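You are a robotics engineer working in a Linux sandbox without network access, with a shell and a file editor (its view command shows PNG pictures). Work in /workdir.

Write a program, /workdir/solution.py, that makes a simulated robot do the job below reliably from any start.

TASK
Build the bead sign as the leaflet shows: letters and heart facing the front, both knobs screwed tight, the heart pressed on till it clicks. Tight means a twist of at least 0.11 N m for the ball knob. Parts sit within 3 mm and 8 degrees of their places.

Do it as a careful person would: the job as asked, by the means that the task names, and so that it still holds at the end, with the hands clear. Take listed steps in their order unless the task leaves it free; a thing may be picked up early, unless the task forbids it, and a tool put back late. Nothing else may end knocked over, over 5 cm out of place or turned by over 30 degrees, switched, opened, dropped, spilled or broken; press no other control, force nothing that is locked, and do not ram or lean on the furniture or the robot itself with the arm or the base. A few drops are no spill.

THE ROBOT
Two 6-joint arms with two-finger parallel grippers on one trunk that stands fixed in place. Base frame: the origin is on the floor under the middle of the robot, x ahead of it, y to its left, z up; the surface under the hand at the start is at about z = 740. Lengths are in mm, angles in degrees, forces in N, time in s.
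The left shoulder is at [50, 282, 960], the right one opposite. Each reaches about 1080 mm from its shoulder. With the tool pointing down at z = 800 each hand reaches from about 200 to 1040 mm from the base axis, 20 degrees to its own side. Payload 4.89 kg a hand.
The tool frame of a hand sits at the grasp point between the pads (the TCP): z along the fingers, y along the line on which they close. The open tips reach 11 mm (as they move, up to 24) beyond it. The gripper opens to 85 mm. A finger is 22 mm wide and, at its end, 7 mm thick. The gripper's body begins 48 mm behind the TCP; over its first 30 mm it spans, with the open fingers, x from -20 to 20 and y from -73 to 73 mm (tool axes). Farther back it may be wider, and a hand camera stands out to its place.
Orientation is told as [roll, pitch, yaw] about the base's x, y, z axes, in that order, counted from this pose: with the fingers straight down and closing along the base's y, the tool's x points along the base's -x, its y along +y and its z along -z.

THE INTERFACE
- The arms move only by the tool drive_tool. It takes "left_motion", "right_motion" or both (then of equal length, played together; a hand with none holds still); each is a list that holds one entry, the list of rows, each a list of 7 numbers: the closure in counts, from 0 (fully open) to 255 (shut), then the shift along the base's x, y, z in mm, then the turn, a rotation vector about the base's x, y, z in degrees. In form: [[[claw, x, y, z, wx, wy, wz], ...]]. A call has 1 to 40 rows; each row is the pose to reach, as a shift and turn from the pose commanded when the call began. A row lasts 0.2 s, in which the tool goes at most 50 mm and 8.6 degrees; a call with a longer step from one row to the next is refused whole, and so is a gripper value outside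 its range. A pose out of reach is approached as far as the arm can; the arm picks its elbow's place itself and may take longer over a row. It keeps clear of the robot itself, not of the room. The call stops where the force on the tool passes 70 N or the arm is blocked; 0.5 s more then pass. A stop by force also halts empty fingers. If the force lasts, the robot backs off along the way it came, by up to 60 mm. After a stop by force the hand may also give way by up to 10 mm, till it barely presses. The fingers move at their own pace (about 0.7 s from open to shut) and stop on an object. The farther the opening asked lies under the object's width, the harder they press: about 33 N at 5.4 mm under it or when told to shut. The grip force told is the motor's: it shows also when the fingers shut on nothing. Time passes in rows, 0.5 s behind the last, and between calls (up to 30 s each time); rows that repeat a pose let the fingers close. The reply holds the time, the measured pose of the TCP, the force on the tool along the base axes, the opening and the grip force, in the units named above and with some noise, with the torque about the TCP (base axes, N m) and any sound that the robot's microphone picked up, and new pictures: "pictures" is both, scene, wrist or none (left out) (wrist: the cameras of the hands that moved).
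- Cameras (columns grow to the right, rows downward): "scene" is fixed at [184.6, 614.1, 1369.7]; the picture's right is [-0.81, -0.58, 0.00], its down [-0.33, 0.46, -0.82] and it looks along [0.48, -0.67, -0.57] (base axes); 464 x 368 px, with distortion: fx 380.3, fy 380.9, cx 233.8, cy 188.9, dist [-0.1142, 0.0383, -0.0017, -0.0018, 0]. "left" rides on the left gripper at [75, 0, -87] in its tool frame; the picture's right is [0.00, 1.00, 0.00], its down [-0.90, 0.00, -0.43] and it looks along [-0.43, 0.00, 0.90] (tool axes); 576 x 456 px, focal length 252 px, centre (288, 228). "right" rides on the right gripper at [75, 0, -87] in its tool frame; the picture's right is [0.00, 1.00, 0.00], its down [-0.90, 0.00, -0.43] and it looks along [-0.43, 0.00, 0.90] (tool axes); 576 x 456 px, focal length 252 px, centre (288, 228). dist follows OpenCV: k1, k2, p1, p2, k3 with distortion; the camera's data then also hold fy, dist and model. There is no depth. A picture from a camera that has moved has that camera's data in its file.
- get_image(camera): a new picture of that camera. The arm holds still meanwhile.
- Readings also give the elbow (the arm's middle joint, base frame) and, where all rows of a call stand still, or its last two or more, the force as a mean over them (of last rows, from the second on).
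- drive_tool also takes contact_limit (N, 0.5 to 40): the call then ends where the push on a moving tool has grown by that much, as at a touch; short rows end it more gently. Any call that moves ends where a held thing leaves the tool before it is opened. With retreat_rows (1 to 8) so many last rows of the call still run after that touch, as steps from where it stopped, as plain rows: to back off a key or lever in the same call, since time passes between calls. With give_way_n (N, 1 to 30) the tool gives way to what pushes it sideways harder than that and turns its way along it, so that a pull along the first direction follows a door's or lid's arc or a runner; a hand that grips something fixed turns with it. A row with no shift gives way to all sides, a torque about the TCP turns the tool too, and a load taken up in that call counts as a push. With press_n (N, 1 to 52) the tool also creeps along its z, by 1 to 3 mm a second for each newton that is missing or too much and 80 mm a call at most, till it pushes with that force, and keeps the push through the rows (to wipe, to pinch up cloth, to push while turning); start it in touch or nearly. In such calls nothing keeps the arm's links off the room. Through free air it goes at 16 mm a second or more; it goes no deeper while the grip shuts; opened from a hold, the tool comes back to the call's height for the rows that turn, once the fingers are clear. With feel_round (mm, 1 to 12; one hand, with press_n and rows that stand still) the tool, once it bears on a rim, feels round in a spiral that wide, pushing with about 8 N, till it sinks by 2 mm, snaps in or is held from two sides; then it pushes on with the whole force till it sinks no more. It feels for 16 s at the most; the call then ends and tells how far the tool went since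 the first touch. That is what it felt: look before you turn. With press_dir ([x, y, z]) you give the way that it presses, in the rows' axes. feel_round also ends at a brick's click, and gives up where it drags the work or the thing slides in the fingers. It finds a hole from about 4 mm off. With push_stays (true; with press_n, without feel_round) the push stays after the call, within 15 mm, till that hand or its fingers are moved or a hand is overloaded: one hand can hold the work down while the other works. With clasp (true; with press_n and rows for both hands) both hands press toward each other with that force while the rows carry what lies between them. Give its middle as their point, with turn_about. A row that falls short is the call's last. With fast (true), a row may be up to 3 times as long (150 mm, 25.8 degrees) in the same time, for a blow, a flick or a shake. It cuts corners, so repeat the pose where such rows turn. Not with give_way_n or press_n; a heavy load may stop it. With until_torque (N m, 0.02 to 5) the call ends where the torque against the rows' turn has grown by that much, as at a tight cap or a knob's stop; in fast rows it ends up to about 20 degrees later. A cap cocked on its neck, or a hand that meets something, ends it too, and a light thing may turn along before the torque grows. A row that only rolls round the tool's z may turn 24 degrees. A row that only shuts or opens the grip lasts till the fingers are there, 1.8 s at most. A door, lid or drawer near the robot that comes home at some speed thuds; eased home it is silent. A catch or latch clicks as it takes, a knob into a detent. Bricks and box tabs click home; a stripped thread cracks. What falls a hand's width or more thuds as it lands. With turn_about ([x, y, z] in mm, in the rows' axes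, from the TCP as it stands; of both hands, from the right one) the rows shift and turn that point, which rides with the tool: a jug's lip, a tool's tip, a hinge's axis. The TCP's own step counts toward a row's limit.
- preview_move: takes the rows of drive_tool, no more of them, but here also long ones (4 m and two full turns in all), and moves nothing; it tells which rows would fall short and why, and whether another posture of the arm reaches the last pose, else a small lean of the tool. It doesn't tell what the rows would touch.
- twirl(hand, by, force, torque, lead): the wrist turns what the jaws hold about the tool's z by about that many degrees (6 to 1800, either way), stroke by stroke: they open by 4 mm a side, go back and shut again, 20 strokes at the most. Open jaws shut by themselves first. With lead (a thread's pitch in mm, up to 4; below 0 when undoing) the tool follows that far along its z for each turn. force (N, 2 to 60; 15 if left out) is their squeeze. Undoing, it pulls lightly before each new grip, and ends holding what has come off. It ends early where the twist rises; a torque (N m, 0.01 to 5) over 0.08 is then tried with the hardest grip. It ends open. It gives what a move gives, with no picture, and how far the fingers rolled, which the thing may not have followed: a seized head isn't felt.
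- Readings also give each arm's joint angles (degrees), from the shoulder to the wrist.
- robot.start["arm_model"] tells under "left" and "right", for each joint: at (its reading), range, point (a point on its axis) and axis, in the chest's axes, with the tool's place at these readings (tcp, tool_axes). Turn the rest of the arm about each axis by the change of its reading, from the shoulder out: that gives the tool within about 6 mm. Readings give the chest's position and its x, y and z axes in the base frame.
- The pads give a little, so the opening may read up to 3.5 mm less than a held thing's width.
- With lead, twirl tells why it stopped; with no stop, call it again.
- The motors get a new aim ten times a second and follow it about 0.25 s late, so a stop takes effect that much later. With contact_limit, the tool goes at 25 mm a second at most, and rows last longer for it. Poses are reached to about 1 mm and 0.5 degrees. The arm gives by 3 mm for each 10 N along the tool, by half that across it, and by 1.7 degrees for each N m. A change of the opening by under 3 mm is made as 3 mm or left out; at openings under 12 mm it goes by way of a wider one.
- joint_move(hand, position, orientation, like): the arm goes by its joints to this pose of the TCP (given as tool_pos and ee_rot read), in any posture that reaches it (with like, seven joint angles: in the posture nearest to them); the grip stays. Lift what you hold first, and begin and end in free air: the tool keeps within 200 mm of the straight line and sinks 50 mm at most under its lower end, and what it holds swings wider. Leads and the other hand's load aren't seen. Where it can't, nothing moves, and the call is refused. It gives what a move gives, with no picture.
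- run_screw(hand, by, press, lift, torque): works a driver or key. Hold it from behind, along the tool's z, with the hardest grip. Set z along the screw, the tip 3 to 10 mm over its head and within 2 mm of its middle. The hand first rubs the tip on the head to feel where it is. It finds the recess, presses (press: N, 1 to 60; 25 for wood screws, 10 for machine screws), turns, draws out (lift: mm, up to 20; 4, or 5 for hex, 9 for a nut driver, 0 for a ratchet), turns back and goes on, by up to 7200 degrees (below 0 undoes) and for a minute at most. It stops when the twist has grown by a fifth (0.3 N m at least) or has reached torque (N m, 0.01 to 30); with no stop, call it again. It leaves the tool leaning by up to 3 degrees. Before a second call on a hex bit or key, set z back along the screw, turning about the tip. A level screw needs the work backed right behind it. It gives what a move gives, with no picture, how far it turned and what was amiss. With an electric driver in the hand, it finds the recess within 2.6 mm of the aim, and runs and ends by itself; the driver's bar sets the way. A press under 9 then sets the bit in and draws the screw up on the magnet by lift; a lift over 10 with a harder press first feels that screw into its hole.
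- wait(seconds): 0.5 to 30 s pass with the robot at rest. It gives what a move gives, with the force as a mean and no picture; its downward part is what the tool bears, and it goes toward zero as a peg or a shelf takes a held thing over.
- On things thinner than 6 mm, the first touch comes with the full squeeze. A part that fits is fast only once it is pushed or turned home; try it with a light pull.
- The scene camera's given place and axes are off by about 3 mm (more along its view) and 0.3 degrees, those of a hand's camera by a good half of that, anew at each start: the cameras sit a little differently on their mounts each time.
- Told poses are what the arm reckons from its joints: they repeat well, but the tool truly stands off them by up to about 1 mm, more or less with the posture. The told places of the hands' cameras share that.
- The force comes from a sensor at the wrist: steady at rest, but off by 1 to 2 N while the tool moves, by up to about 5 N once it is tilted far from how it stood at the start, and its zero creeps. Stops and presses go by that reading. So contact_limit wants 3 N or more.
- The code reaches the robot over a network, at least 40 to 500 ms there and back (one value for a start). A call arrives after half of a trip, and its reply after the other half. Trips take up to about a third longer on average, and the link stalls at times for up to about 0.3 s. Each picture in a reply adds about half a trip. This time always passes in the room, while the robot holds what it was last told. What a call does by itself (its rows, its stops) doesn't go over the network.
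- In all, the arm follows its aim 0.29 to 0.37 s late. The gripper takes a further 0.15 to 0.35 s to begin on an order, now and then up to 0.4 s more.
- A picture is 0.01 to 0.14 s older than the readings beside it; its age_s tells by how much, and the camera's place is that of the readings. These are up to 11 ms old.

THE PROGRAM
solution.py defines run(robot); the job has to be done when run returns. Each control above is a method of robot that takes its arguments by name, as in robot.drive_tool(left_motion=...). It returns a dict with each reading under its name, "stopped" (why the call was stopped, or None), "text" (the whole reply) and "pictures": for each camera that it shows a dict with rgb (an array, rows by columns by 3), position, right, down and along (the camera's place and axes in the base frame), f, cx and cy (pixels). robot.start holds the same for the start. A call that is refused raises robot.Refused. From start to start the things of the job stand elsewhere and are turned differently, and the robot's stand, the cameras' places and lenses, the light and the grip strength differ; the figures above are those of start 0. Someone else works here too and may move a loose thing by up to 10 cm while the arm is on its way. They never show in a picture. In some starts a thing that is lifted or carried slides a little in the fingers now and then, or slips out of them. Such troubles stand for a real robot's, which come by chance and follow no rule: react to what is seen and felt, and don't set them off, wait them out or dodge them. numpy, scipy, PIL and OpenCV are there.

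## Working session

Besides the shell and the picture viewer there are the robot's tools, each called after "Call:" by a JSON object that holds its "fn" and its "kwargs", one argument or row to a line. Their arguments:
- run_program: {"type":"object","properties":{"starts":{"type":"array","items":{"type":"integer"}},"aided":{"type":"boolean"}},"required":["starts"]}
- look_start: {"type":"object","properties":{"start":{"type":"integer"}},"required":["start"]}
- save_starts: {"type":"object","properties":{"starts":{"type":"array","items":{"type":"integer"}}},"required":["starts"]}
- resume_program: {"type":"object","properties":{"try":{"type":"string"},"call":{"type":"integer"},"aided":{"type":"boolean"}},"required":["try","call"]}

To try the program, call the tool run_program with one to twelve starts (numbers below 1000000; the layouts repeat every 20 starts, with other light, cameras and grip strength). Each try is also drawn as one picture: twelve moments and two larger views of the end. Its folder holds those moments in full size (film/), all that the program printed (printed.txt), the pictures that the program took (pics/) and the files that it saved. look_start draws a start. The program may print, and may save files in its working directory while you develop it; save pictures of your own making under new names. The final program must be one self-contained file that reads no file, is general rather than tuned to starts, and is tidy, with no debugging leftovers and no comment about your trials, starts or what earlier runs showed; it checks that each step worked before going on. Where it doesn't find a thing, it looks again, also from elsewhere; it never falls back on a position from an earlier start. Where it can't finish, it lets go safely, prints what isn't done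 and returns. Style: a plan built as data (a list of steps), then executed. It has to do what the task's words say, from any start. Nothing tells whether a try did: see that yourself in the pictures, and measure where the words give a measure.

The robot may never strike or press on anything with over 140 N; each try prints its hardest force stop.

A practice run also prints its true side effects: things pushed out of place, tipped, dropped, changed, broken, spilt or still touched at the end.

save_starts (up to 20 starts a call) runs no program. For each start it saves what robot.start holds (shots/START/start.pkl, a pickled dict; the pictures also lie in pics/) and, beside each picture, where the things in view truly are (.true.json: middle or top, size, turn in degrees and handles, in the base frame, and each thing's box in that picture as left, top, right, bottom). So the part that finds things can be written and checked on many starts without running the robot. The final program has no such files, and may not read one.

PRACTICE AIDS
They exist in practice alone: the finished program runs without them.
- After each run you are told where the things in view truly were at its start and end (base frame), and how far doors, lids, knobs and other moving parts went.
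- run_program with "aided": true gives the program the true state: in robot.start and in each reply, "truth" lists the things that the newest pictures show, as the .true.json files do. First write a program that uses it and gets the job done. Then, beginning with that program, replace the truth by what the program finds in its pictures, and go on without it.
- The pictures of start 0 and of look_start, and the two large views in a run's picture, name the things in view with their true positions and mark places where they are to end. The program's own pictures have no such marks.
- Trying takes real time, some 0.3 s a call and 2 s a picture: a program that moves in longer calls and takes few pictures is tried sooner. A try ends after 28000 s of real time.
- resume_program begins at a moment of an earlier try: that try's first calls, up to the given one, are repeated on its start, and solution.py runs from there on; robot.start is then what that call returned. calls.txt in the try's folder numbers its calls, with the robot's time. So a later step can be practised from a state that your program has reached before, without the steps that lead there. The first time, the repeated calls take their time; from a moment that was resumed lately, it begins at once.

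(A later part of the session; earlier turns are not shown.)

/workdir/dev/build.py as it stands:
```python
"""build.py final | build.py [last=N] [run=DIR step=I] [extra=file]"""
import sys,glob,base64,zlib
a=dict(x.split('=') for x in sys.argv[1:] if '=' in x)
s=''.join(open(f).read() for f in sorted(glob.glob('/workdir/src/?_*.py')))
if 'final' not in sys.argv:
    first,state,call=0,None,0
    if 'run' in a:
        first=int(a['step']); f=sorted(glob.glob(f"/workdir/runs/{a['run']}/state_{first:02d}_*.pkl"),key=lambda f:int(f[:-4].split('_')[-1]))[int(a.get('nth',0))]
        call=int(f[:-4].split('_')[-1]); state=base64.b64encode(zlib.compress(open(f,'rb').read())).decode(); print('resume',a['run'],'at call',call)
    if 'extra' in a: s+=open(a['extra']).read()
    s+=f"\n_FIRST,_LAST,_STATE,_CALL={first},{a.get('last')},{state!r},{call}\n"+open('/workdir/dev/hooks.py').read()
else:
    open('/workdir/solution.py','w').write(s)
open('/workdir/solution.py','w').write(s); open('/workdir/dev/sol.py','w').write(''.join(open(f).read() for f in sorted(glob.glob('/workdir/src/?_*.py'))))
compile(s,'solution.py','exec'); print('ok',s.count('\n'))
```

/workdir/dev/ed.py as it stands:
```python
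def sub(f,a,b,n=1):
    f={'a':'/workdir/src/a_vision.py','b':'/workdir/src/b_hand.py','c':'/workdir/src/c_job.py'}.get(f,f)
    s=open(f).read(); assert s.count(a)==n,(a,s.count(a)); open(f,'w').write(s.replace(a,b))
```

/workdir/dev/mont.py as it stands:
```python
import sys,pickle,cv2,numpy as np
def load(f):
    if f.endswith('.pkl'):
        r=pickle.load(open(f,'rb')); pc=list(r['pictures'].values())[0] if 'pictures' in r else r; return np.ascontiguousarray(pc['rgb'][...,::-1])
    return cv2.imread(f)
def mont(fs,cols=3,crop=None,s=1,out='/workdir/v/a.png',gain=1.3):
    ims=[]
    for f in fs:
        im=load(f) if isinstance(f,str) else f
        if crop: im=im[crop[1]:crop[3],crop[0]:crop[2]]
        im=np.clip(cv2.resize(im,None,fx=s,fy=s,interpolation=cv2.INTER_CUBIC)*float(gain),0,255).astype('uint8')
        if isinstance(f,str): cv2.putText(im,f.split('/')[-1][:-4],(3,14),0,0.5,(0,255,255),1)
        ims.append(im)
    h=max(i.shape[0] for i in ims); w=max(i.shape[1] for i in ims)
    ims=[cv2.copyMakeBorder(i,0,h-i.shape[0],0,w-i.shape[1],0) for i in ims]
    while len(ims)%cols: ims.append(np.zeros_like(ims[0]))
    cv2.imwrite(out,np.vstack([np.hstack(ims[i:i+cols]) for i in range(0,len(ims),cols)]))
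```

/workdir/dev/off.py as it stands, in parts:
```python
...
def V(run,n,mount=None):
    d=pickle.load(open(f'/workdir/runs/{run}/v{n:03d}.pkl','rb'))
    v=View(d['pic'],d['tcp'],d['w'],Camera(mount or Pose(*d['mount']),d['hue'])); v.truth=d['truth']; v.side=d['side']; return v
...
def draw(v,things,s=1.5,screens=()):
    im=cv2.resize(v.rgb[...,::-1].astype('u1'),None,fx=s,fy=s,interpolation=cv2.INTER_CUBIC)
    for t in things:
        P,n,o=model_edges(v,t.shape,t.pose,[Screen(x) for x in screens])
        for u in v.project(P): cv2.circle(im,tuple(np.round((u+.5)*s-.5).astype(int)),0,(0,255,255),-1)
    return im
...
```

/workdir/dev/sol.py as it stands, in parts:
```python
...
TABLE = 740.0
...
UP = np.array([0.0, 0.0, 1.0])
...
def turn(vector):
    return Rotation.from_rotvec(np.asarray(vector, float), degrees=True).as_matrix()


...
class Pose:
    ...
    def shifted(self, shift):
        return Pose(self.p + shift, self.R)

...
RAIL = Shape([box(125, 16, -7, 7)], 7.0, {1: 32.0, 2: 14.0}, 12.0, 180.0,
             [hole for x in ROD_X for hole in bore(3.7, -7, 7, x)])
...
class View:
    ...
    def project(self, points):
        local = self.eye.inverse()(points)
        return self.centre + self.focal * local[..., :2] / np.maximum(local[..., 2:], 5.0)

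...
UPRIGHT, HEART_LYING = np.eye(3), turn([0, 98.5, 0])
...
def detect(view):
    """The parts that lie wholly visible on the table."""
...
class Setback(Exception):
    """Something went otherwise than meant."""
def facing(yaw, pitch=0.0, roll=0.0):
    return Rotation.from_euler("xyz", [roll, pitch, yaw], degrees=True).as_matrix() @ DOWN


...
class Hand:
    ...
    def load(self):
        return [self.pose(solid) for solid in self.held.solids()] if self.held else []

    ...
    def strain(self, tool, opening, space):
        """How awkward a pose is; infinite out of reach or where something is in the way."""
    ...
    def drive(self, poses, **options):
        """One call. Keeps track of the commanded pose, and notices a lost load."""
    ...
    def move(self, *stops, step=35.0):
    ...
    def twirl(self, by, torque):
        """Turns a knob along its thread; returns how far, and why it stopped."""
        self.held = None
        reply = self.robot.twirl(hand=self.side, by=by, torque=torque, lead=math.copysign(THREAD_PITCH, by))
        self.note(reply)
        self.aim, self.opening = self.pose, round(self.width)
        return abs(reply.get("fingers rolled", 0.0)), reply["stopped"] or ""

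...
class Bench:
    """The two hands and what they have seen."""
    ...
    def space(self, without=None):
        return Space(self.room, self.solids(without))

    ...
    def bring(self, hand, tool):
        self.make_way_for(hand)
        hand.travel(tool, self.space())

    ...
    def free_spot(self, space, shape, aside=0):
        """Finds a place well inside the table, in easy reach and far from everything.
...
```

View /workdir/runs/026_start28/film.png

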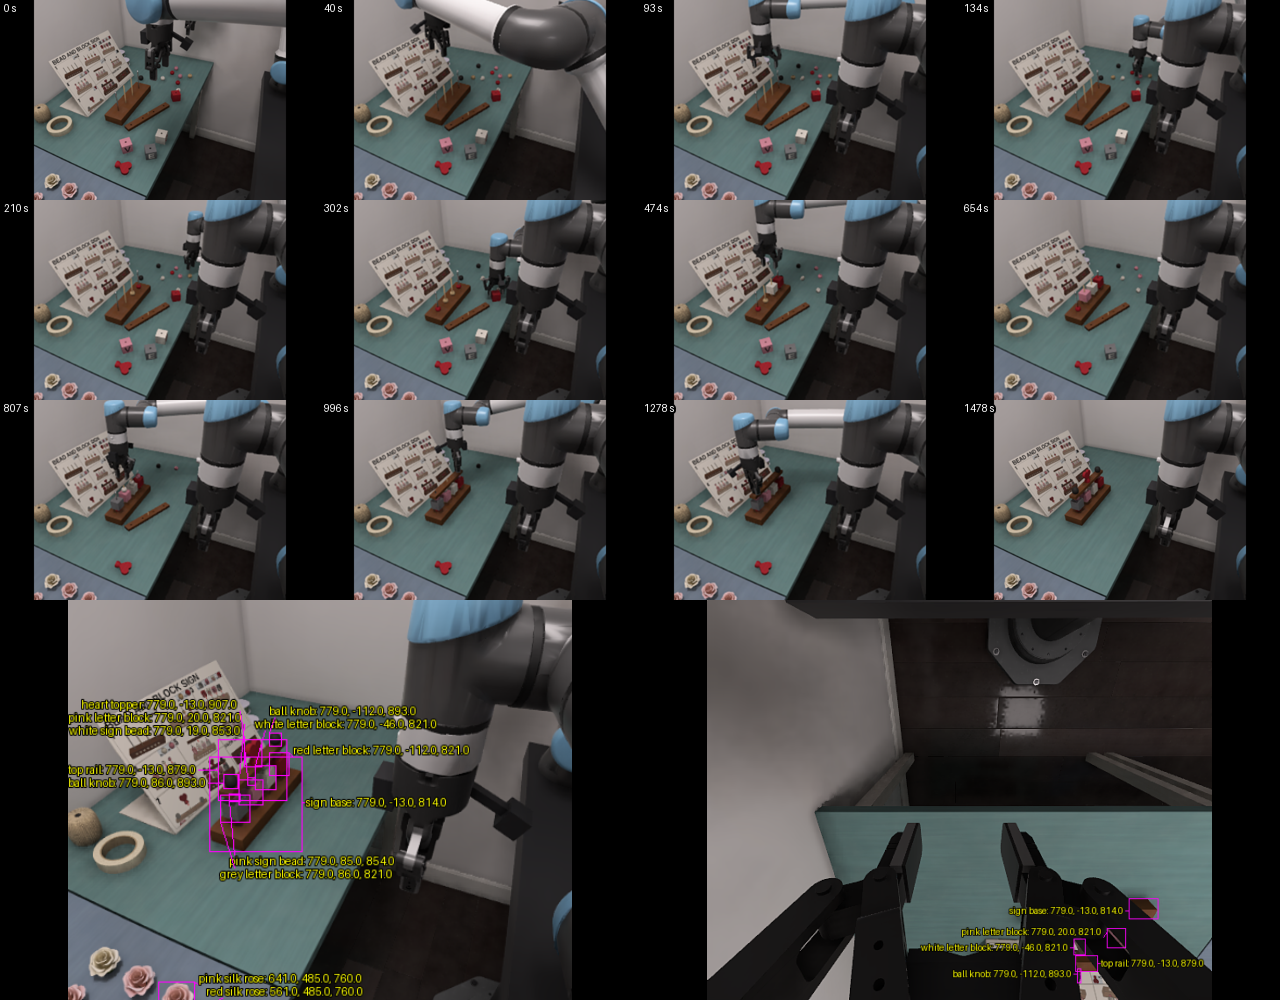

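```bash
cd /workdir; grep -B6 -A1 "slipped" runs/026_start28/log.txt | cut -c1-230; cat > /tmp/t.py <<'E'
import sys; sys.path.insert(0,'/workdir/dev')
from off import *
v=V('025_start21',14); D=[t for t in detect(v) if t.shape is RAIL]
u=v.project(D[0].pose.p).astype(int); print(u)
im=draw(v,D,2); cv2.imwrite('/workdir/v/a.png',cv2.convertScaleAbs(im[max(2*u[1]-200,0):2*u[1]+200,max(2*u[0]-300,0):2*u[0]+300],alpha=1.3))
E
python3 /tmp/t.py
```

```text
  choose heart [575.8 296.9 765.3] r[ 72.2  -0.  -75.5] cost 7.0 left pick [572.9 296.2 783.6] r[  0.  -20.   14.5] direct False
   #483 t1364 drive l n2  p[553.1 291.1 840.1] r[  0.  -20.1  14.3] F[ 2.7 -0.4 -1.7] Tz0.060 w28.3 
   #484 t1369 drive l n16 {'contact_limit': 7} p[573.1 296.2 783.8] r[  0.  -20.1  14.4] F[ 2.4  0.1 -1.3] Tz0.040 w28.3 
   #485 t1371 drive l n3  p[573.  296.2 783.9] r[  0.1 -20.1  14.3] F[ 2.5  0.2 -1.3] Tz0.040 w12.0 
   #486 t1372 drive l n3  p[572.7 296.2 838.6] r[  0.  -20.1  14.4] F[ 2.2 -0.6 -1.8] Tz0.040 w12.0 
   #488 t1377 drive l n21  p[567.8  25.9 846.6] r[  0.1  42.6 -75.5] F[ 0.3 -0.4  4.8] Tz0.030 w0.0 stopped in row 21 (left hand): the held thing left the tool; the commanded pose is now the measured one
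!! SETBACK the heart slipped out of the fingers
   #489 t1379 drive l n5  p[567.9  26.4 980.7] r[  0.1  42.5 -75.5] F[ 0.7 -0.9  4.7] Tz0.030 w0.0 
[146 170]
```

View /workdir/v/a.png

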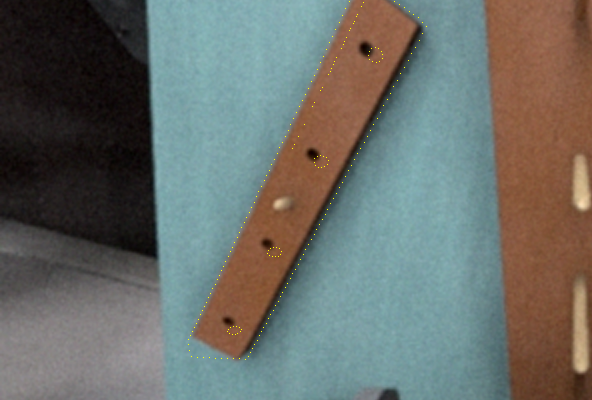

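```bash
cd /workdir; python3 - <<'E'
import sys; sys.path.insert(0,'dev')
from ed import sub
sub('a','blob if kind in ("heart", "rail") else convex','blob if kind == "heart" else convex')
E
cat > dev/x6.py <<'E'

# deliberate sideways drops of the rail
ATTEMPTS = 20
_DROPS = [0]
_lu = Bench.line_up
def _line_up(self, hand, step):
    if step.kind == 'rail' and _DROPS[0] < 4:
        _DROPS[0] += 1
        sp = self.space(); spot = self.free_spot(sp, RAIL, 180 * hand.outward)(0, UPRIGHT)
        roll, z = ((75, 70), (78, 110), (72, 62), (78, 150))[_DROPS[0] - 1]
        tools = [Pose([*spot.p[:2], TABLE + z], facing(y, 0, s * roll)) for y in range(0, 360, 15) for s in (1, -1)]
        tool = min(tools, key=lambda t: hand.strain(t, 50, sp))
        self.bring(hand, tool)
        hand.opening = 70; hand.held = None
        hand.drive([hand.aim] * 4)
        hand.move(hand.aim @ Pose([0, 0, -40]))
        raise Setback('TEST drop rail')
    return _lu(self, hand, step)
_line_up.__name__ = 'line_up'
Bench.line_up = _line_up
E
python3 dev/build.py run=025_start29 step=16 last=17 extra=dev/x6.py
```

```text
resume 025_start29 at call 352
ok 1827
```

Call:
{"fn": "resume_program", "kwargs": {
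  "try": "runs/025_start29",
  "call": 352,
  "aided": true
}}

```text
start 29: the program ran to its end; ended at 1152 s after 135 calls; force stops 0; side effects: none; picture: runs/027_start29/film.png
truly, at the start (base frame, mm): sign base middle [584.0, -22.0, 814.0], turned -86.0 degrees; red sign bead middle [381.0, -138.0, 751.0], turned -79.0 degrees; beige sign bead middle [583.0, -400.0, 751.0], turned -91.0 degrees; beige sign bead middle [737.0, -122.0, 751.0], turned -104.0 degrees; red sign bead middle [528.0, -318.0, 751.0], turned -118.0 degrees; pink sign bead middle [491.0, -414.0, 751.0], turned 11.0 degrees; white sign bead middle [555.0, -224.0, 751.0], turned -26.0 degrees; white sign bead middle [653.0, -313.0, 751.0], turned -10.0 degrees; pink sign bead middle [435.0, -334.0, 751.0], turned -124.0 degrees; red letter block middle [484.0, 242.0, 761.0], turned 159.0 degrees; white letter block middle [705.0, 69.0, 761.0], turned -172.0 degrees; pink letter block middle [411.0, 370.0, 761.0], turned 144.0 degrees; grey letter block middle [681.0, -6.0, 761.0], turned 16.0 degrees; top rail middle [463.0, -85.0, 754.0], turned 94.0 degrees; ball knob middle [749.0, -250.0, 754.0], turned -64.0 degrees; ball knob middle [702.0, -358.0, 754.0], turned -79.0 degrees
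truly, at the end (base frame, mm): sign base middle [584.0, -22.0, 814.0], turned -86.0 degrees; red sign bead middle [578.0, 76.0, 789.0], turned 2.0 degrees; beige sign bead middle [586.0, -55.0, 789.0], turned 11.0 degrees; beige sign bead middle [582.0, 10.0, 789.0], turned -85.0 degrees; white sign bead middle [582.0, 11.0, 853.0], turned 8.0 degrees; white sign bead middle [586.0, -56.0, 853.0], turned 83.0 degrees; pink sign bead middle [578.0, 76.0, 853.0], turned -30.0 degrees; red letter block middle [577.0, 76.0, 821.0], turned -86.0 degrees; white letter block middle [582.0, 11.0, 821.0], turned -86.0 degrees; pink letter block middle [587.0, -56.0, 821.0], turned -86.0 degrees; grey letter block middle [591.0, -121.0, 821.0], turned -86.0 degrees; top rail middle [584.0, -23.0, 879.0], turned -86.0 degrees; ball knob middle [749.0, -250.0, 754.0], turned -64.0 degrees; ball knob middle [702.0, -358.0, 754.0], turned -79.0 degrees; heart topper middle [717.0, 286.0, 750.0], turned -142.0 degrees; leaflet middle [898.0, 16.0, 873.0], turned -88.0 degrees
Setback: TEST drop rail
Setback: TEST drop rail
Setback: TEST drop rail
Setback: TEST drop rail
Setback: the fingers missed the rail
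The sign is built.
calls 487 clock 1152.0 cpu 18 taps 1
```

```bash
cd /workdir; grep -E "choose|!!|line_up|TAP|limit': 3" runs/027_start29/log.txt | cut -c1-165; python3 - <<'E'
import pickle,glob
last=None
for f in sorted(glob.glob('/workdir/runs/027_start29/v*.pkl')):
    d=pickle.load(open(f,'rb'))
    for t in d['truth'] or []:
        if t['name']=='top rail':
            k=(list(t['centre']),t['tilt'],t['yaw'])
            if k!=last: print(f[-7:-4],[round(float(x)) for x in k[0]],k[1:]); last=k
E
```

```text
  choose rail [462.6 -84.9 747.9] r[ 0.  0. 94.] cost 0.8 right pick [462.6 -84.9 765.8] r[ 0.  0. 94.] direct True
  choose rail [463.1 -85.1 747.8] r[  0.   -0.  -86.1] cost 0.6 right pick [463.1 -85.1 765.8] r[ 0.   0.  93.9] direct True
!! SETBACK TEST drop rail
  choose rail [ 485.6 -361.   747.1] r[ -0.    0.  124.1] cost 1.2 right pick [ 485.6 -361.   765.8] r[  0.    0.  -55.9] direct True
  choose rail [ 486.7 -360.4  748.1] r[  0.    0.  124.1] cost 0.5 right pick [ 486.7 -360.4  765.8] r[  0.    0.  -55.9] direct True
!! SETBACK TEST drop rail
  choose rail [ 493.6 -363.5  747.3] r[  0.    0.  134.8] cost 1.1 right pick [ 493.6 -363.5  765.8] r[  0.    0.  -45.2] direct True
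  choose rail [ 495.  -362.9  748.1] r[  0.    0.  134.8] cost 0.4 right pick [ 495.  -362.9  765.8] r[  0.    0.  -45.2] direct True
!! SETBACK TEST drop rail
  choose rail [ 491.8 -354.5  747. ] r[ -0.   -0.  118.3] cost 1.1 right pick [ 491.8 -354.5  765.8] r[  0.    0.  -61.7] direct True
  choose rail [ 491.4 -354.4  748. ] r[  0.   -0.  -61.7] cost 0.5 right pick [ 491.4 -354.4  765.8] r[  0.    0.  -61.7] direct True
!! SETBACK TEST drop rail
  choose rail [ 439.5 -427.1  756. ] r[137.4   0.  144.2] cost 2.2 right pick [ 457.4 -440.   767.2] r[  0.    0.  -35.8] direct False
  choose rail [ 441.8 -426.6  756.3] r[137.4   0.  144.2] cost 2.8 right pick [ 459.7 -439.4  767.5] r[  0.    0.  -35.8] direct False
!! SETBACK the fingers missed the rail
  choose rail [ 439.2 -427.3  756. ] r[ 90.  -0. -36.] cost 2.5 right pick [ 457.  -440.2  768.1] r[  0.   0. -36.] direct False
  choose rail [ 442.2 -427.2  756.1] r[ 90.   -0.  144.1] cost 2.5 right pick [ 460.  -440.1  768.2] r[  0.    0.  -35.9] direct False
   #455 t1075 drive r n20 {'contact_limit': 3} p[555.5 285.1 766.2] r[45.  -0.1 59.8] F[1.  0.6 1.8] Tz0.200 w14.1 stopped in row 20 (right hand): the force on the t
  choose rail [540.7 269.5 747.1] r[ 0. -0. 60.] cost 1.2 left pick [540.7 269.5 765.8] r[ 0.  0. 60.] direct True
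  choose rail [537.8 268.8 748.1] r[   0.     0.  -119.9] cost 0.5 left pick [537.8 268.8 765.8] r[ 0.   0.  60.1] direct True
  line_up [583.4 -22.9 872. ] r[  0.    0.  -86.6] held [-0.2  0.  17.8] r[-180.    -0.1 -179.9]
   TAP rail [583.4 -23.3] sunk 14.0
001 [463, -85, 754] (0, 94.0)
002 [487, -360, 754] (0, -56.0)
005 [495, -362, 754] (0, -45.0)
008 [492, -354, 754] (0, -61.0)
012 [445, -422, 751] (137, -36.0)
015 [446, -420, 756] (90, -36.0)
018 [538, 269, 754] (0, 60.0)
023 [541, -25, 925] (0, -86.0)
024 [584, -23, 879] (0, -86.0)
```

```bash
cd /workdir; grep -h "TRUE held" runs/019*/log.txt runs/02[0-4]*/log.txt | awk '{k=$3; for(i=1;i<=NF;i++) if($i=="tilt") t=$(i+1); n[k]++; if(t>2) s[k]=s[k]" "t} END{for(k in n) print k,n[k],"tilts:",s[k]}'; grep -h "SLID" runs/02*/log.txt | cut -c1-100; grep -h "sight_load\] knob" runs/025*/log.txt | cut -c1-100; grep -h "twirl" runs/025*/log.txt | grep -c .; grep -h "twirl" runs/025_start2[12]/log.txt | sed -E 's/.*(p\[[^]]*\]).*(Tz[^ ]*).*(fingers rolled[^|]*).*/\1 \2 \3/' | cut -c1-200
```

```text
O 15 tilts:  180
E 13 tilts: 
red 40 tilts:  5 180 180 180 10
rail 15 tilts:  131 132
white 20 tilts: 
beige 40 tilts:  179 180 180 180
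pink 28 tilts:  10 11
V 12 tilts: 
heart 2 tilts: 
knob 19 tilts:  97 97 97 98
L 19 tilts: 
   SLID white bead [-1.   0.1 -0.6] [ 0.1 -3.5 -0. ]
   SLID L block [-0.6  0.   4.1] [-0.1  0.6  0.1]
   SLID red bead [-1.4 -0.2  0.2] [-8.9  0.2  0. ]
   SLID beige bead [ 0.2  0.  -1. ] [-10.    3.   -0.4]
   SLID beige bead [ 2.1  0.3 -0.4] [ 7.8  1.5 -0.4]
   SLID beige bead [ 1.3  0.1 -3.3] [ 0.2 -0.5  0. ]
   SLID pink bead [ 1.3  0.2 -2.8] [-0.5 -1.3  0. ]
   SLID red bead [-0.1  0.1  1.3] [9.  4.  0.3]
   SLID red bead [-0.5  0.1 -1.1] [-8.6  0.6 -0. ]
   SLID E block [0.5 0.  4.8] [ 0.  -0.9 -0.1]
   SLID O block [-0.2  0.1  4.2] [-0.1  0.5 -0.1]
   SLID pink bead [-1.6  0.4  0.5] [ 7.2 -1.2  0.4]
   SLID pink bead [0.1 0.2 0.7] [-8.5 -4.1 -0.8]
   fit[sight_load] knob v73 ag 1.00 d[-0.57, 0.13, -0.02] w[0.01, -0.09, -0.01] -> [657.4  11.8 924.
   fit[sight_load] knob v78 ag 0.94 d[-0.82, 0.08, -0.03] w[-0.01, -0.04, 0.01] -> [ 717.2 -178.9  9
   fit[sight_load] knob v69 ag 0.96 d[-0.3, 0.01, -0.27] w[0.01, 0.03, 0.01] -> [ 764.5 -142.4  925.
   fit[sight_load] knob v72 ag 0.88 d[-0.56, -0.04, -0.25] w[0.03, 0.04, 0.01] -> [671.   31.8 925.4
   fit[sight_load] knob v76 ag 0.94 d[-0.22, 0.09, -0.01] w[-0.01, -0.06, 0.0] -> [ 778.9 -111.8  92
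   fit[sight_load] knob v81 ag 1.00 d[0.16, 0.1, -0.03] w[-0.0, -0.06, -0.0] -> [778.4  85.9 925. ] 
   fit[sight_load] knob v64 ag 1.00 d[-0.58, -0.03, -0.12] w[0.0, -0.04, -0.01] -> [578.4  76.4 924.
   fit[sight_load] knob v67 ag 0.94 d[0.07, -0.01, -0.08] w[0.01, -0.02, 0.01] -> [ 589.5 -122.5  92
   fit[sight_load] knob v68 ag 1.00 d[-0.17, -0.03, 0.02] w[0.0, -0.1, 0.0] -> [725.7 107.2 924.9] r
   fit[sight_load] knob v77 ag 0.93 d[0.34, -0.01, 0.06] w[0.01, -0.08, 0.0] -> [649.6 -76.1 924.9] 
   fit[sight_load] knob v74 ag 0.90 d[0.0, 0.14, 0.05] w[0.0, -0.07, -0.0] -> [589.6 -28.1 925.5] r[
   fit[sight_load] knob v77 ag 0.93 d[-0.18, 0.12, 0.05] w[0.0, -0.1, -0.0] -> [ 680.2 -204.5  924.7
   fit[sight_load] knob v70 ag 0.97 d[-0.02, 0.16, 0.05] w[0.0, -0.07, -0.0] -> [648.7  25.5 924.7] 
   fit[sight_load] knob v74 ag 0.91 d[0.33, 0.1, 0.04] w[-0.01, -0.09, 0.0] -> [ 529.8 -134.   925.3
   fit[sight_load] knob v66 ag 0.95 d[-0.06, 0.1, 0.03] w[0.0, -0.09, 0.0] -> [765.3  57.9 924.9] r[
   fit[sight_load] knob v76 ag 0.97 d[0.31, 0.12, 0.02] w[0.0, -0.09, 0.0] -> [ 765.  -140.2  924.3]
48
p[658.   11.4 910.6] Tz0.010 fingers rolled: 1130.0 
p[658.3  11.4 908.9] Tz0.010 fingers rolled: 900.0 
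p[657.8  11.4 908.4] Tz0.000 fingers rolled: 129.0 
p[ 716.9 -178.   910.4] Tz0.010 fingers rolled: 970.0 
p[ 716.5 -177.9  908.1] Tz0.000 fingers rolled: 900.0 
p[ 717.1 -178.4  907.6] Tz0.010 fingers rolled: 305.0 
p[ 763.4 -141.4  910.5] Tz0.000 fingers rolled: 980.0 
p[ 762.9 -142.   909.5] Tz-0.010 fingers rolled: 900.0 
p[ 763.3 -142.4  909.6] Tz0.000 fingers rolled: 280.0 
p[671.4  33.6 910.1] Tz-0.010 fingers rolled: 960.0 
p[671.3  33.5 908.5] Tz-0.010 fingers rolled: 900.0 
p[671.9  34.1 907.4] Tz-0.010 fingers rolled: 305.0 
```

```bash
cd /workdir; cat > dev/x7.py <<'E'

# knobs gripped askew on purpose
_SEEN = []
_gr = Bench.grasp
def _grasp(self, thing, move):
    n = len([t for t in self.built if t.kind == 'knob'])
    if thing.kind == 'knob' and n not in _SEEN:
        _SEEN.append(n)
        c = move.grip.p
        move.pick = move.pick @ Pose(c) @ Pose([0, 0, 0], turn([(9, -10)[n], 0, 0])) @ Pose(-c) 
        move.pick = move.pick.shifted(1.5 * UP)
        move.grip = move.grip.shifted((0, 0, 1.5))
    return _gr(self, thing, move)
_grasp.__name__ = 'grasp'
Bench.grasp = _grasp
E
python3 dev/build.py run=025_start29 step=17 last=19 extra=dev/x7.py
```

```text
resume 025_start29 at call 369
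ok 1822
```

Call:
{"fn": "resume_program", "kwargs": {
  "try": "runs/025_start29",
  "call": 369,
  "aided": true
}}

```text
start 29: the program ran to its end; ended at 1367 s after 94 calls; force stops 0; side effects: none; picture: runs/028_start29/film.png
truly, at the start (base frame, mm): sign base middle [584.0, -22.0, 814.0], turned -86.0 degrees; red sign bead middle [381.0, -138.0, 751.0], turned -79.0 degrees; beige sign bead middle [583.0, -400.0, 751.0], turned -91.0 degrees; beige sign bead middle [737.0, -122.0, 751.0], turned -104.0 degrees; red sign bead middle [528.0, -318.0, 751.0], turned -118.0 degrees; pink sign bead middle [491.0, -414.0, 751.0], turned 11.0 degrees; white sign bead middle [555.0, -224.0, 751.0], turned -26.0 degrees; white sign bead middle [653.0, -313.0, 751.0], turned -10.0 degrees; pink sign bead middle [435.0, -334.0, 751.0], turned -124.0 degrees; red letter block middle [484.0, 242.0, 761.0], turned 159.0 degrees; white letter block middle [705.0, 69.0, 761.0], turned -172.0 degrees; pink letter block middle [411.0, 370.0, 761.0], turned 144.0 degrees; grey letter block middle [681.0, -6.0, 761.0], turned 16.0 degrees; top rail middle [463.0, -85.0, 754.0], turned 94.0 degrees; ball knob middle [749.0, -250.0, 754.0], turned -64.0 degrees; ball knob middle [702.0, -358.0, 754.0], turned -79.0 degrees
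truly, at the end (base frame, mm): sign base middle [568.0, -23.0, 814.0], turned -78.0 degrees; red sign bead middle [547.0, 74.0, 789.0], turned 10.0 degrees; beige sign bead middle [575.0, -55.0, 789.0], turned 20.0 degrees; beige sign bead middle [561.0, 9.0, 789.0], turned -77.0 degrees; red sign bead middle [589.0, -120.0, 789.0], turned -24.0 degrees; pink sign bead middle [589.0, -120.0, 854.0], turned 128.0 degrees; white sign bead middle [561.0, 9.0, 854.0], turned 14.0 degrees; white sign bead middle [575.0, -56.0, 854.0], turned 90.0 degrees; red letter block middle [547.0, 74.0, 821.0], turned -78.0 degrees; white letter block middle [561.0, 9.0, 821.0], turned -79.0 degrees; pink letter block middle [575.0, -56.0, 821.0], turned -77.0 degrees; grey letter block middle [590.0, -120.0, 821.0], turned -80.0 degrees; top rail middle [568.0, -23.0, 879.0], turned 102.0 degrees; ball knob middle [547.0, 74.0, 893.0], turned 171.0 degrees; ball knob middle [590.0, -120.0, 893.0], turned -45.0 degrees; heart topper middle [717.0, 286.0, 750.0], turned -142.0 degrees
The sign is built.
calls 463 clock 1366.5 cpu 4 taps 16
```

```bash
cd /workdir; grep -E "!!|line_up|TAP|twirl|fit\[(s|is|ag)|TRUE|==" runs/028_start29/log.txt | sed -E "s/\{'hand[^}]*\}//; s/\{'hand.*'lead': [-0-9.]*\}//" | cut -c1-260
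```

```text
== step 17 screw_on (Seat(kind='knob', x=-99.0, z=139.0, tip=147.0, yaw=0.0),) call 369 t0
   TRUE held knob d[-0.2, -0.5, 0.0] tilt 9 yaw 30.0 w29.7
   fit[sight_load] knob v4 ag 0.93 d[-0.83, -0.07, -0.1] w[-0.07, 0.03, 0.0] -> [578.5  76.6 925.1] r[ -0.1   0.1 -86.4]
   fit[sight_base] base v4 ag 0.99 d[0.06, -0.47, -0.08] w[-0.0, 0.01, -0.11] -> [584.  -23.2 739.9] r[ -0.    0.  -86.7]
  line_up [578.3  75.6 891.9] r[  0.    0.  -86.7] held [-0.8 -0.1 16.5] r[179.9   0.    0. ]
   TAP knob [573.9  75.5] sunk -1.6
   TAP knob [578.4  76.1] sunk 2.9
   #395 t984 twirl r n0  p[577.8  75.4 913.5] r[  -0.6   -0.1 -116.5] F[-0.6  0.1  1.2] Tz0.010 w44.0 fingers rolled: 1110.0 | strokes: 7
   #397 t1050 twirl r n0  p[577.6  74.8 911.6] r[  -0.8   -0.1 -116.6] F[-0.7  0.   0.9] Tz0.010 w44.4 fingers rolled: 900.0 | strokes: 6
   #399 t1099 twirl r n0  p[577.8  75.2 910.3] r[ 0.1 -0.4 39.9] F[ 0.2 -0.2  1.4] Tz0.020 w44.4 fingers rolled: 380.0 | strokes: 5 | stopped: the twist at the wrist rose to the torque asked for
   fit[is_on] knob v5 ag 0.97 d[0.74, 0.94, -0.96] w[0.06, -0.0, -1.57] -> [579.   76.6 891. ] r[  0.    0.1 -88.3]
== step 18 screw_on (Seat(kind='knob', x=99.0, z=139.0, tip=147.0, yaw=0.0),) call 403 t1106
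   TRUE held knob d[1.5, 0.6, -0.5] tilt 10 yaw -16.0 w29.7
   fit[sight_load] knob v7 ag 0.80 d[0.42, -0.04, -0.08] w[0.06, 0.04, -0.01] -> [ 589.6 -122.9  924.6] r[  0.2   0.1 -86.6]
   fit[sight_base] base v7 ag 0.94 d[0.03, 0.36, -0.05] w[0.0, -0.01, -0.09] -> [584.3 -23.2 740. ] r[  0.   -0.  -86.8]
  line_up [ 589.9 -122.   892. ] r[  0.    0.  -86.8] held [ 0.4 -0.  17.2] r[-179.9    0.    -0. ]
   TAP knob [ 585.2 -122. ] sunk 0.5
   TAP knob [ 589.5 -122.1] sunk -0.7
   TAP knob [ 590.9 -121.9] sunk -1.4
   TAP knob [ 589.9 -122.9] sunk -1.3
   TAP knob [ 590.4 -120.9] sunk -1.3
   TAP knob [ 588.9 -121.3] sunk 0.6
   TAP knob [ 589.5 -121.7] sunk 1.2
   TAP knob [ 589.8 -121.8] sunk 0.8
   TAP knob [ 589.7 -121.4] sunk 1.3
   TAP knob [ 589.9 -121. ] sunk 1.1
   TAP knob [ 589.8 -120.4] sunk 0.5
   TAP knob [ 590.6 -120.7] sunk 1.3
   TAP knob [ 590.1 -120.4] sunk 1.2
   TAP knob [ 590.4 -120.9] sunk 1.8
   #455 t1266 twirl r n0  p[ 588.4 -121.5  912. ] r[   0.9    0.1 -136.6] F[-0.5 -0.1  0.6] Tz0.010 w44.0 fingers rolled: 1130.0 | strokes: 7
   #457 t1333 twirl r n0  p[ 589.7 -120.5  910.4] r[  -0.1    0.5 -136.6] F[ 0.3 -1.1  0.2] Tz0.020 w44.0 fingers rolled: 900.0 | strokes: 6
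   #459 t1360 twirl r n0  p[ 589.6 -120.5  910.1] r[ -0.2   0.2 -45.5] F[ 0.2 -0.3  0.5] Tz0.010 w43.6 fingers rolled: 127.0 | strokes: 3 | stopped: the twist at the wrist rose to the torque asked for
   fit[is_on] knob v8 ag 0.87 d[0.54, 0.84, -0.05] w[-0.01, -0.01, -1.71] -> [ 590.4 -121.2  892. ] r[  0.   -0.  -88.5]
```

```bash
cd /workdir; tail -9 runs/028_start29/log.txt | cut -c1-220; awk '/== step 18/{f=1} f' runs/028_start29/log.txt | grep "limit': 4" | cut -c1-125; python3 - <<'E'
import pickle,glob
for f in sorted(glob.glob('/workdir/runs/028_start29/v*.pkl')):
    d=pickle.load(open(f,'rb'))
    print(f[-7:-4],[(t['name'][:9],[round(float(x),1) for x in t['centre']],t['yaw']) for t in d['truth'] or [] if t['name'] in('sign base',)])
E
tail -8 runs/028_start29/calls.txt | cut -c1-200
```

```text
   #460 t1362 drive r n2  p[ 589.6 -120.5  910.1] r[ -0.2   0.2 -45.5] F[ 0.  -0.4  0.2] Tz0.010 w43.6 
   #461 t1363 drive r n3  p[ 589.6 -120.5  910.1] r[ -0.2   0.2 -45.5] F[ 0.2 -0.7  0.2] Tz0.010 w46.4 
   #462 t1365 drive r n3  p[ 589.6 -120.5  950.4] r[  0.    0.1 -45.5] F[-0.2 -0.9  1.2] Tz-0.010 w46.4 
   #463 t1366 drive r n2 {'pictures': 'wrist'} p[ 589.6 -120.5  950.2] r[  0.    0.1 -45.5] F[-0.1 -1.   0.6] Tz0.000 w46.4 
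   view 8
   fit[identify] O block v8 ag 0.33 d[-0.37, -0.85, 0.03] w[0.0, -0.0, 0.05] -> [ 636.  -168.8  761. ] r[ 0. -0.  0.]
   fit[identify] O block v8 ag 0.29 d[0.05, -0.8, 0.05] w[0.0, 0.0, -4.09] -> [ 636.  -168.1  761. ] r[0.  0.  1.9]
  look  /1
   fit[is_on] knob v8 ag 0.87 d[0.54, 0.84, -0.05] w[-0.01, -0.01, -1.71] -> [ 590.4 -121.2  892. ] r[  0.   -0.  -88.5]
   #415 t1133 drive r n7 {'contact_limit': 4} p[ 585.1 -121.6  916.7] r[ 0.  -0.2 93.5] F[0.9 0.6 2.1] Tz0.020 w29.7 stopped 
   #418 t1138 drive r n6 {'contact_limit': 4} p[ 589.4 -121.7  917.4] r[ 0.  -0.2 93. ] F[0.1 0.1 0.9] Tz0.010 w29.7 stopped 
   #421 t1143 drive r n6 {'contact_limit': 4} p[ 590.8 -121.5  918.1] r[ 0.  -0.2 93. ] F[ 0.  -0.6  1.3] Tz0.030 w29.7 stopp
   #424 t1148 drive r n6 {'contact_limit': 4} p[ 589.9 -122.4  918. ] r[ 0.3  0.2 93.5] F[-0.2 -0.3  1.4] Tz0.020 w29.7 stopp
   #427 t1153 drive r n6 {'contact_limit': 4} p[ 590.4 -120.5  918. ] r[ 0.1 -0.1 93.2] F[0.4 0.  2. ] Tz0.020 w29.7 stopped 
   #430 t1158 drive r n6 {'contact_limit': 4} p[ 588.9 -120.9  916.1] r[ 0.3  0.  93.2] F[1.3 0.4 0.6] Tz0.020 w29.7 stopped 
   #433 t1163 drive r n6 {'contact_limit': 4} p[ 589.5 -121.3  915.5] r[ 0.2  0.  93.2] F[2.6 0.1 0.8] Tz0.030 w29.7 stopped 
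   #436 t1168 drive r n6 {'contact_limit': 4} p[ 589.8 -121.4  915.9] r[ 0.1 -0.1 93.1] F[3.  0.7 1.7] Tz0.010 w29.7 stopped 
   #439 t1173 drive r n6 {'contact_limit': 4} p[ 589.5 -121.   915.4] r[-0.5  0.1 93.2] F[2.1 2.6 0.6] Tz0.010 w29.7 stopped 
   #442 t1178 drive r n6 {'contact_limit': 4} p[ 589.9 -120.5  915.6] r[ 0.1  0.2 93.2] F[1.8 0.6 1.9] Tz0.010 w29.7 stopped 
   #445 t1184 drive r n6 {'contact_limit': 4} p[ 589.7 -119.9  916.2] r[ 0.   0.1 93.2] F[2.  0.8 0.8] Tz0.020 w29.7 stopped 
   #448 t1189 drive r n6 {'contact_limit': 4} p[ 590.4 -120.3  915.4] r[-0.3 -0.1 93.2] F[1.8 1.1 0.6] Tz0.000 w29.7 stopped 
   #451 t1194 drive r n6 {'contact_limit': 4} p[ 590.  -120.   915.5] r[-0.1  0.  93.2] F[0.3 1.2 2. ] Tz0.020 w29.7 stopped 
   #454 t1199 drive r n6 {'contact_limit': 4} p[ 590.3 -120.5  914.9] r[-0.1  0.  93.2] F[2.7 0.7 1.9] Tz0.040 w29.7 stopped 
001 [('sign base', [584.0, -22.0, 814.0], -86.0)]
002 [('sign base', [584.0, -22.0, 814.0], -86.0)]
003 [('sign base', [584.0, -22.0, 814.0], -86.0)]
004 [('sign base', [584.0, -22.0, 814.0], -86.0)]
005 [('sign base', [584.0, -23.0, 814.0], -86.0)]
006 [('sign base', [584.0, -23.0, 814.0], -86.0)]
007 [('sign base', [584.0, -23.0, 814.0], -86.0)]
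008 [('sign base', [568.0, -23.0, 814.0], -78.0)]
456 1267.9 s drive_tool
457 1332.7 s twirl
458 1334.2 s drive_tool
459 1360.4 s twirl
460 1361.8 s drive_tool
461 1363.4 s drive_tool
462 1365.1 s drive_tool
463 1366.5 s drive_tool
```

```bash
cd /workdir; cat > solution.py <<'E'
import numpy as np
def run(robot):
    def tr(tag, rep=None):
        r = robot.drive_tool(right_motion=[[[0,0,0,0,0,0,0]]][:0] or [[[255*(1-44/85),0,0,0,0,0,0]]*2], pictures="scene")
        print(tag, [(t['name'][:9], np.round(t['centre'],1).tolist(), t['yaw'], t['tilt']) for t in r['truth'] if t['name'] in ('sign base','ball knob')])
    tr('before')
    for k in range(3):
        r = robot.twirl(hand='right', by=1440, torque=0.2, lead=1.0)
        print(r['right_tool_pos'], r['right_ee_rot'], r.get('fingers rolled'), r.get('strokes'), r['stopped'], r.get('heard'))
        tr('after')
E
```

```text
(no output)
```

Call:
{"fn": "resume_program", "kwargs": {
  "try": "runs/028_start29",
  "call": 458,
  "aided": true
}}

```text
start 29: the program ran to its end; ended at 1394 s after 7 calls; force stops 0; side effects: none; picture: runs/029_start29/film.png
truly, at the start (base frame, mm): sign base middle [584.0, -22.0, 814.0], turned -86.0 degrees; red sign bead middle [381.0, -138.0, 751.0], turned -79.0 degrees; beige sign bead middle [583.0, -400.0, 751.0], turned -91.0 degrees; beige sign bead middle [737.0, -122.0, 751.0], turned -104.0 degrees; red sign bead middle [528.0, -318.0, 751.0], turned -118.0 degrees; pink sign bead middle [491.0, -414.0, 751.0], turned 11.0 degrees; white sign bead middle [555.0, -224.0, 751.0], turned -26.0 degrees; white sign bead middle [653.0, -313.0, 751.0], turned -10.0 degrees; pink sign bead middle [435.0, -334.0, 751.0], turned -124.0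 degrees; red letter block middle [484.0, 242.0, 761.0], turned 159.0 degrees; white letter block middle [705.0, 69.0, 761.0], turned -172.0 degrees; pink letter block middle [411.0, 370.0, 761.0], turned 144.0 degrees; grey letter block middle [681.0, -6.0, 761.0], turned 16.0 degrees; top rail middle [463.0, -85.0, 754.0], turned 94.0 degrees; ball knob middle [749.0, -250.0, 754.0], turned -64.0 degrees; ball knob middle [702.0, -358.0, 754.0], turned -79.0 degrees
truly, at the end (base frame, mm): sign base middle [568.0, -23.0, 814.0], turned -78.0 degrees; red sign bead middle [547.0, 74.0, 789.0], turned 10.0 degrees; beige sign bead middle [575.0, -55.0, 789.0], turned 20.0 degrees; beige sign bead middle [561.0, 9.0, 789.0], turned -77.0 degrees; red sign bead middle [589.0, -120.0, 789.0], turned -24.0 degrees; pink sign bead middle [589.0, -120.0, 854.0], turned 128.0 degrees; white sign bead middle [561.0, 9.0, 854.0], turned 14.0 degrees; white sign bead middle [575.0, -56.0, 854.0], turned 90.0 degrees; red letter block middle [547.0, 74.0, 821.0], turned -78.0 degrees; white letter block middle [561.0, 9.0, 821.0], turned -79.0 degrees; pink letter block middle [575.0, -56.0, 821.0], turned -77.0 degrees; grey letter block middle [590.0, -120.0, 821.0], turned -80.0 degrees; top rail middle [568.0, -23.0, 879.0], turned 102.0 degrees; ball knob middle [547.0, 74.0, 893.0], turned 171.0 degrees; ball knob middle [590.0, -120.0, 893.0], turned -39.0 degrees; heart topper middle [717.0, 286.0, 750.0], turned -142.0 degrees
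before [('sign base', [568.0, -23.0, 814.0], -78.0, 0), ('ball knob', [547.0, 74.0, 893.0], 171.0, 0), ('ball knob', [590.0, -120.0, 893.0], 104.0, 0)]
[589.6, -120.4, 909.9] [-0.2, 0.2, -44.3] 127.0 3 the twist at the wrist rose to the torque asked for None
after [('sign base', [568.0, -23.0, 814.0], -78.0, 0), ('ball knob', [547.0, 74.0, 893.0], 171.0, 0), ('ball knob', [590.0, -120.0, 893.0], -43.0, 0)]
[589.5, -120.3, 909.7] [-0.2, 0.2, -46.1] 0.0 2 the twist at the wrist rose to the torque asked for None
after [('sign base', [568.0, -23.0, 814.0], -78.0, 0), ('ball knob', [547.0, 74.0, 893.0], 171.0, 0)]
[589.4, -120.2, 909.7] [-0.3, 0.2, -49.5] 0.0 2 the twist at the wrist rose to the torque asked for None
after [('sign base', [568.0, -23.0, 814.0], -78.0, 0), ('ball knob', [547.0, 74.0, 893.0], 171.0, 0)]
```

```bash
cd /workdir; cat > solution.py <<'E'
import numpy as np
def run(robot):
    def tr(tag, w):
        r = robot.drive_tool(right_motion=[[[w,0,0,0,0,0,0]]*2], pictures="scene")
        print(tag, [(t['name'][:4], np.round(t['centre'],1).tolist(), t['yaw'], t['tilt']) for t in r['truth'] if t['name'] in ('sign base','ball knob') and t['centre'][1]<0])
    tr('before', 255)
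    for k in range(6):
        r = robot.twirl(hand='right', by=360, torque=0.2, lead=1.0)
        print(r['right_tool_pos'], r['right_ee_rot'], r.get('fingers rolled'), r.get('strokes'), r['stopped'], r.get('heard'))
        tr('after', 255*(1-44/85))
E
```

```text
(no output)
```

Call:
{"fn": "resume_program", "kwargs": {
  "try": "runs/028_start29",
  "call": 454,
  "aided": true
}}

```text
start 29: the program ran to its end; ended at 1380 s after 13 calls; force stops 0; side effects: none; picture: runs/030_start29/film.png
truly, at the start (base frame, mm): sign base middle [584.0, -22.0, 814.0], turned -86.0 degrees; red sign bead middle [381.0, -138.0, 751.0], turned -79.0 degrees; beige sign bead middle [583.0, -400.0, 751.0], turned -91.0 degrees; beige sign bead middle [737.0, -122.0, 751.0], turned -104.0 degrees; red sign bead middle [528.0, -318.0, 751.0], turned -118.0 degrees; pink sign bead middle [491.0, -414.0, 751.0], turned 11.0 degrees; white sign bead middle [555.0, -224.0, 751.0], turned -26.0 degrees; white sign bead middle [653.0, -313.0, 751.0], turned -10.0 degrees; pink sign bead middle [435.0, -334.0, 751.0], turned -124.0 degrees; red letter block middle [484.0, 242.0, 761.0], turned 159.0 degrees; white letter block middle [705.0, 69.0, 761.0], turned -172.0 degrees; pink letter block middle [411.0, 370.0, 761.0], turned 144.0 degrees; grey letter block middle [681.0, -6.0, 761.0], turned 16.0 degrees; top rail middle [463.0, -85.0, 754.0], turned 94.0 degrees; ball knob middle [749.0, -250.0, 754.0], turned -64.0 degrees; ball knob middle [702.0, -358.0, 754.0], turned -79.0 degrees
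truly, at the end (base frame, mm): sign base middle [568.0, -23.0, 814.0], turned -78.0 degrees; red sign bead middle [547.0, 74.0, 789.0], turned 10.0 degrees; beige sign bead middle [575.0, -56.0, 789.0], turned 20.0 degrees; beige sign bead middle [561.0, 9.0, 789.0], turned -77.0 degrees; red sign bead middle [589.0, -120.0, 789.0], turned -24.0 degrees; pink sign bead middle [589.0, -120.0, 854.0], turned 128.0 degrees; white sign bead middle [561.0, 9.0, 854.0], turned 14.0 degrees; white sign bead middle [575.0, -56.0, 854.0], turned 90.0 degrees; red letter block middle [547.0, 74.0, 821.0], turned -78.0 degrees; white letter block middle [561.0, 9.0, 821.0], turned -79.0 degrees; pink letter block middle [575.0, -56.0, 821.0], turned -77.0 degrees; grey letter block middle [589.0, -121.0, 821.0], turned -80.0 degrees; top rail middle [568.0, -23.0, 879.0], turned 102.0 degrees; ball knob middle [547.0, 74.0, 893.0], turned 171.0 degrees; ball knob middle [590.0, -120.0, 893.0], turned -26.0 degrees; heart topper middle [717.0, 286.0, 750.0], turned -142.0 degrees
before [('sign', [569.0, -23.0, 814.0], -77.0, 0), ('ball', [590.0, -120.0, 899.0], -24.0, 0)]
[588.9, -120.9, 913.8] [0.1, -0.1, -86.8] 360.0 3 None None
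after [('sign', [569.0, -23.0, 814.0], -78.0, 0), ('ball', [590.0, -120.0, 898.0], -25.0, 0)]
[589.5, -120.4, 913.0] [0.3, 0.0, -86.9] 360.0 3 None None
after [('sign', [568.0, -23.0, 814.0], -78.0, 0), ('ball', [590.0, -120.0, 897.0], -25.0, 0)]
[589.5, -120.7, 912.3] [0.2, 0.1, -86.4] 360.0 3 None None
after [('sign', [568.0, -23.0, 814.0], -78.0, 0), ('ball', [590.0, -120.0, 896.0], -26.0, 0)]
[589.3, -120.9, 911.4] [0.3, -0.2, -86.5] 360.0 3 None None
after [('sign', [568.0, -23.0, 814.0], -78.0, 0), ('ball', [590.0, -120.0, 895.0], -26.0, 0)]
[589.5, -121.1, 910.6] [0.1, 0.0, -86.6] 360.0 3 None None
after [('sign', [568.0, -23.0, 814.0], -78.0, 0), ('ball', [590.0, -120.0, 894.0], -26.0, 0)]
[589.6, -120.4, 910.0] [-0.4, -0.7, -86.4] 360.0 3 None None
after [('sign', [568.0, -23.0, 814.0], -78.0, 0), ('ball', [590.0, -120.0, 893.0], -26.0, 0)]
```

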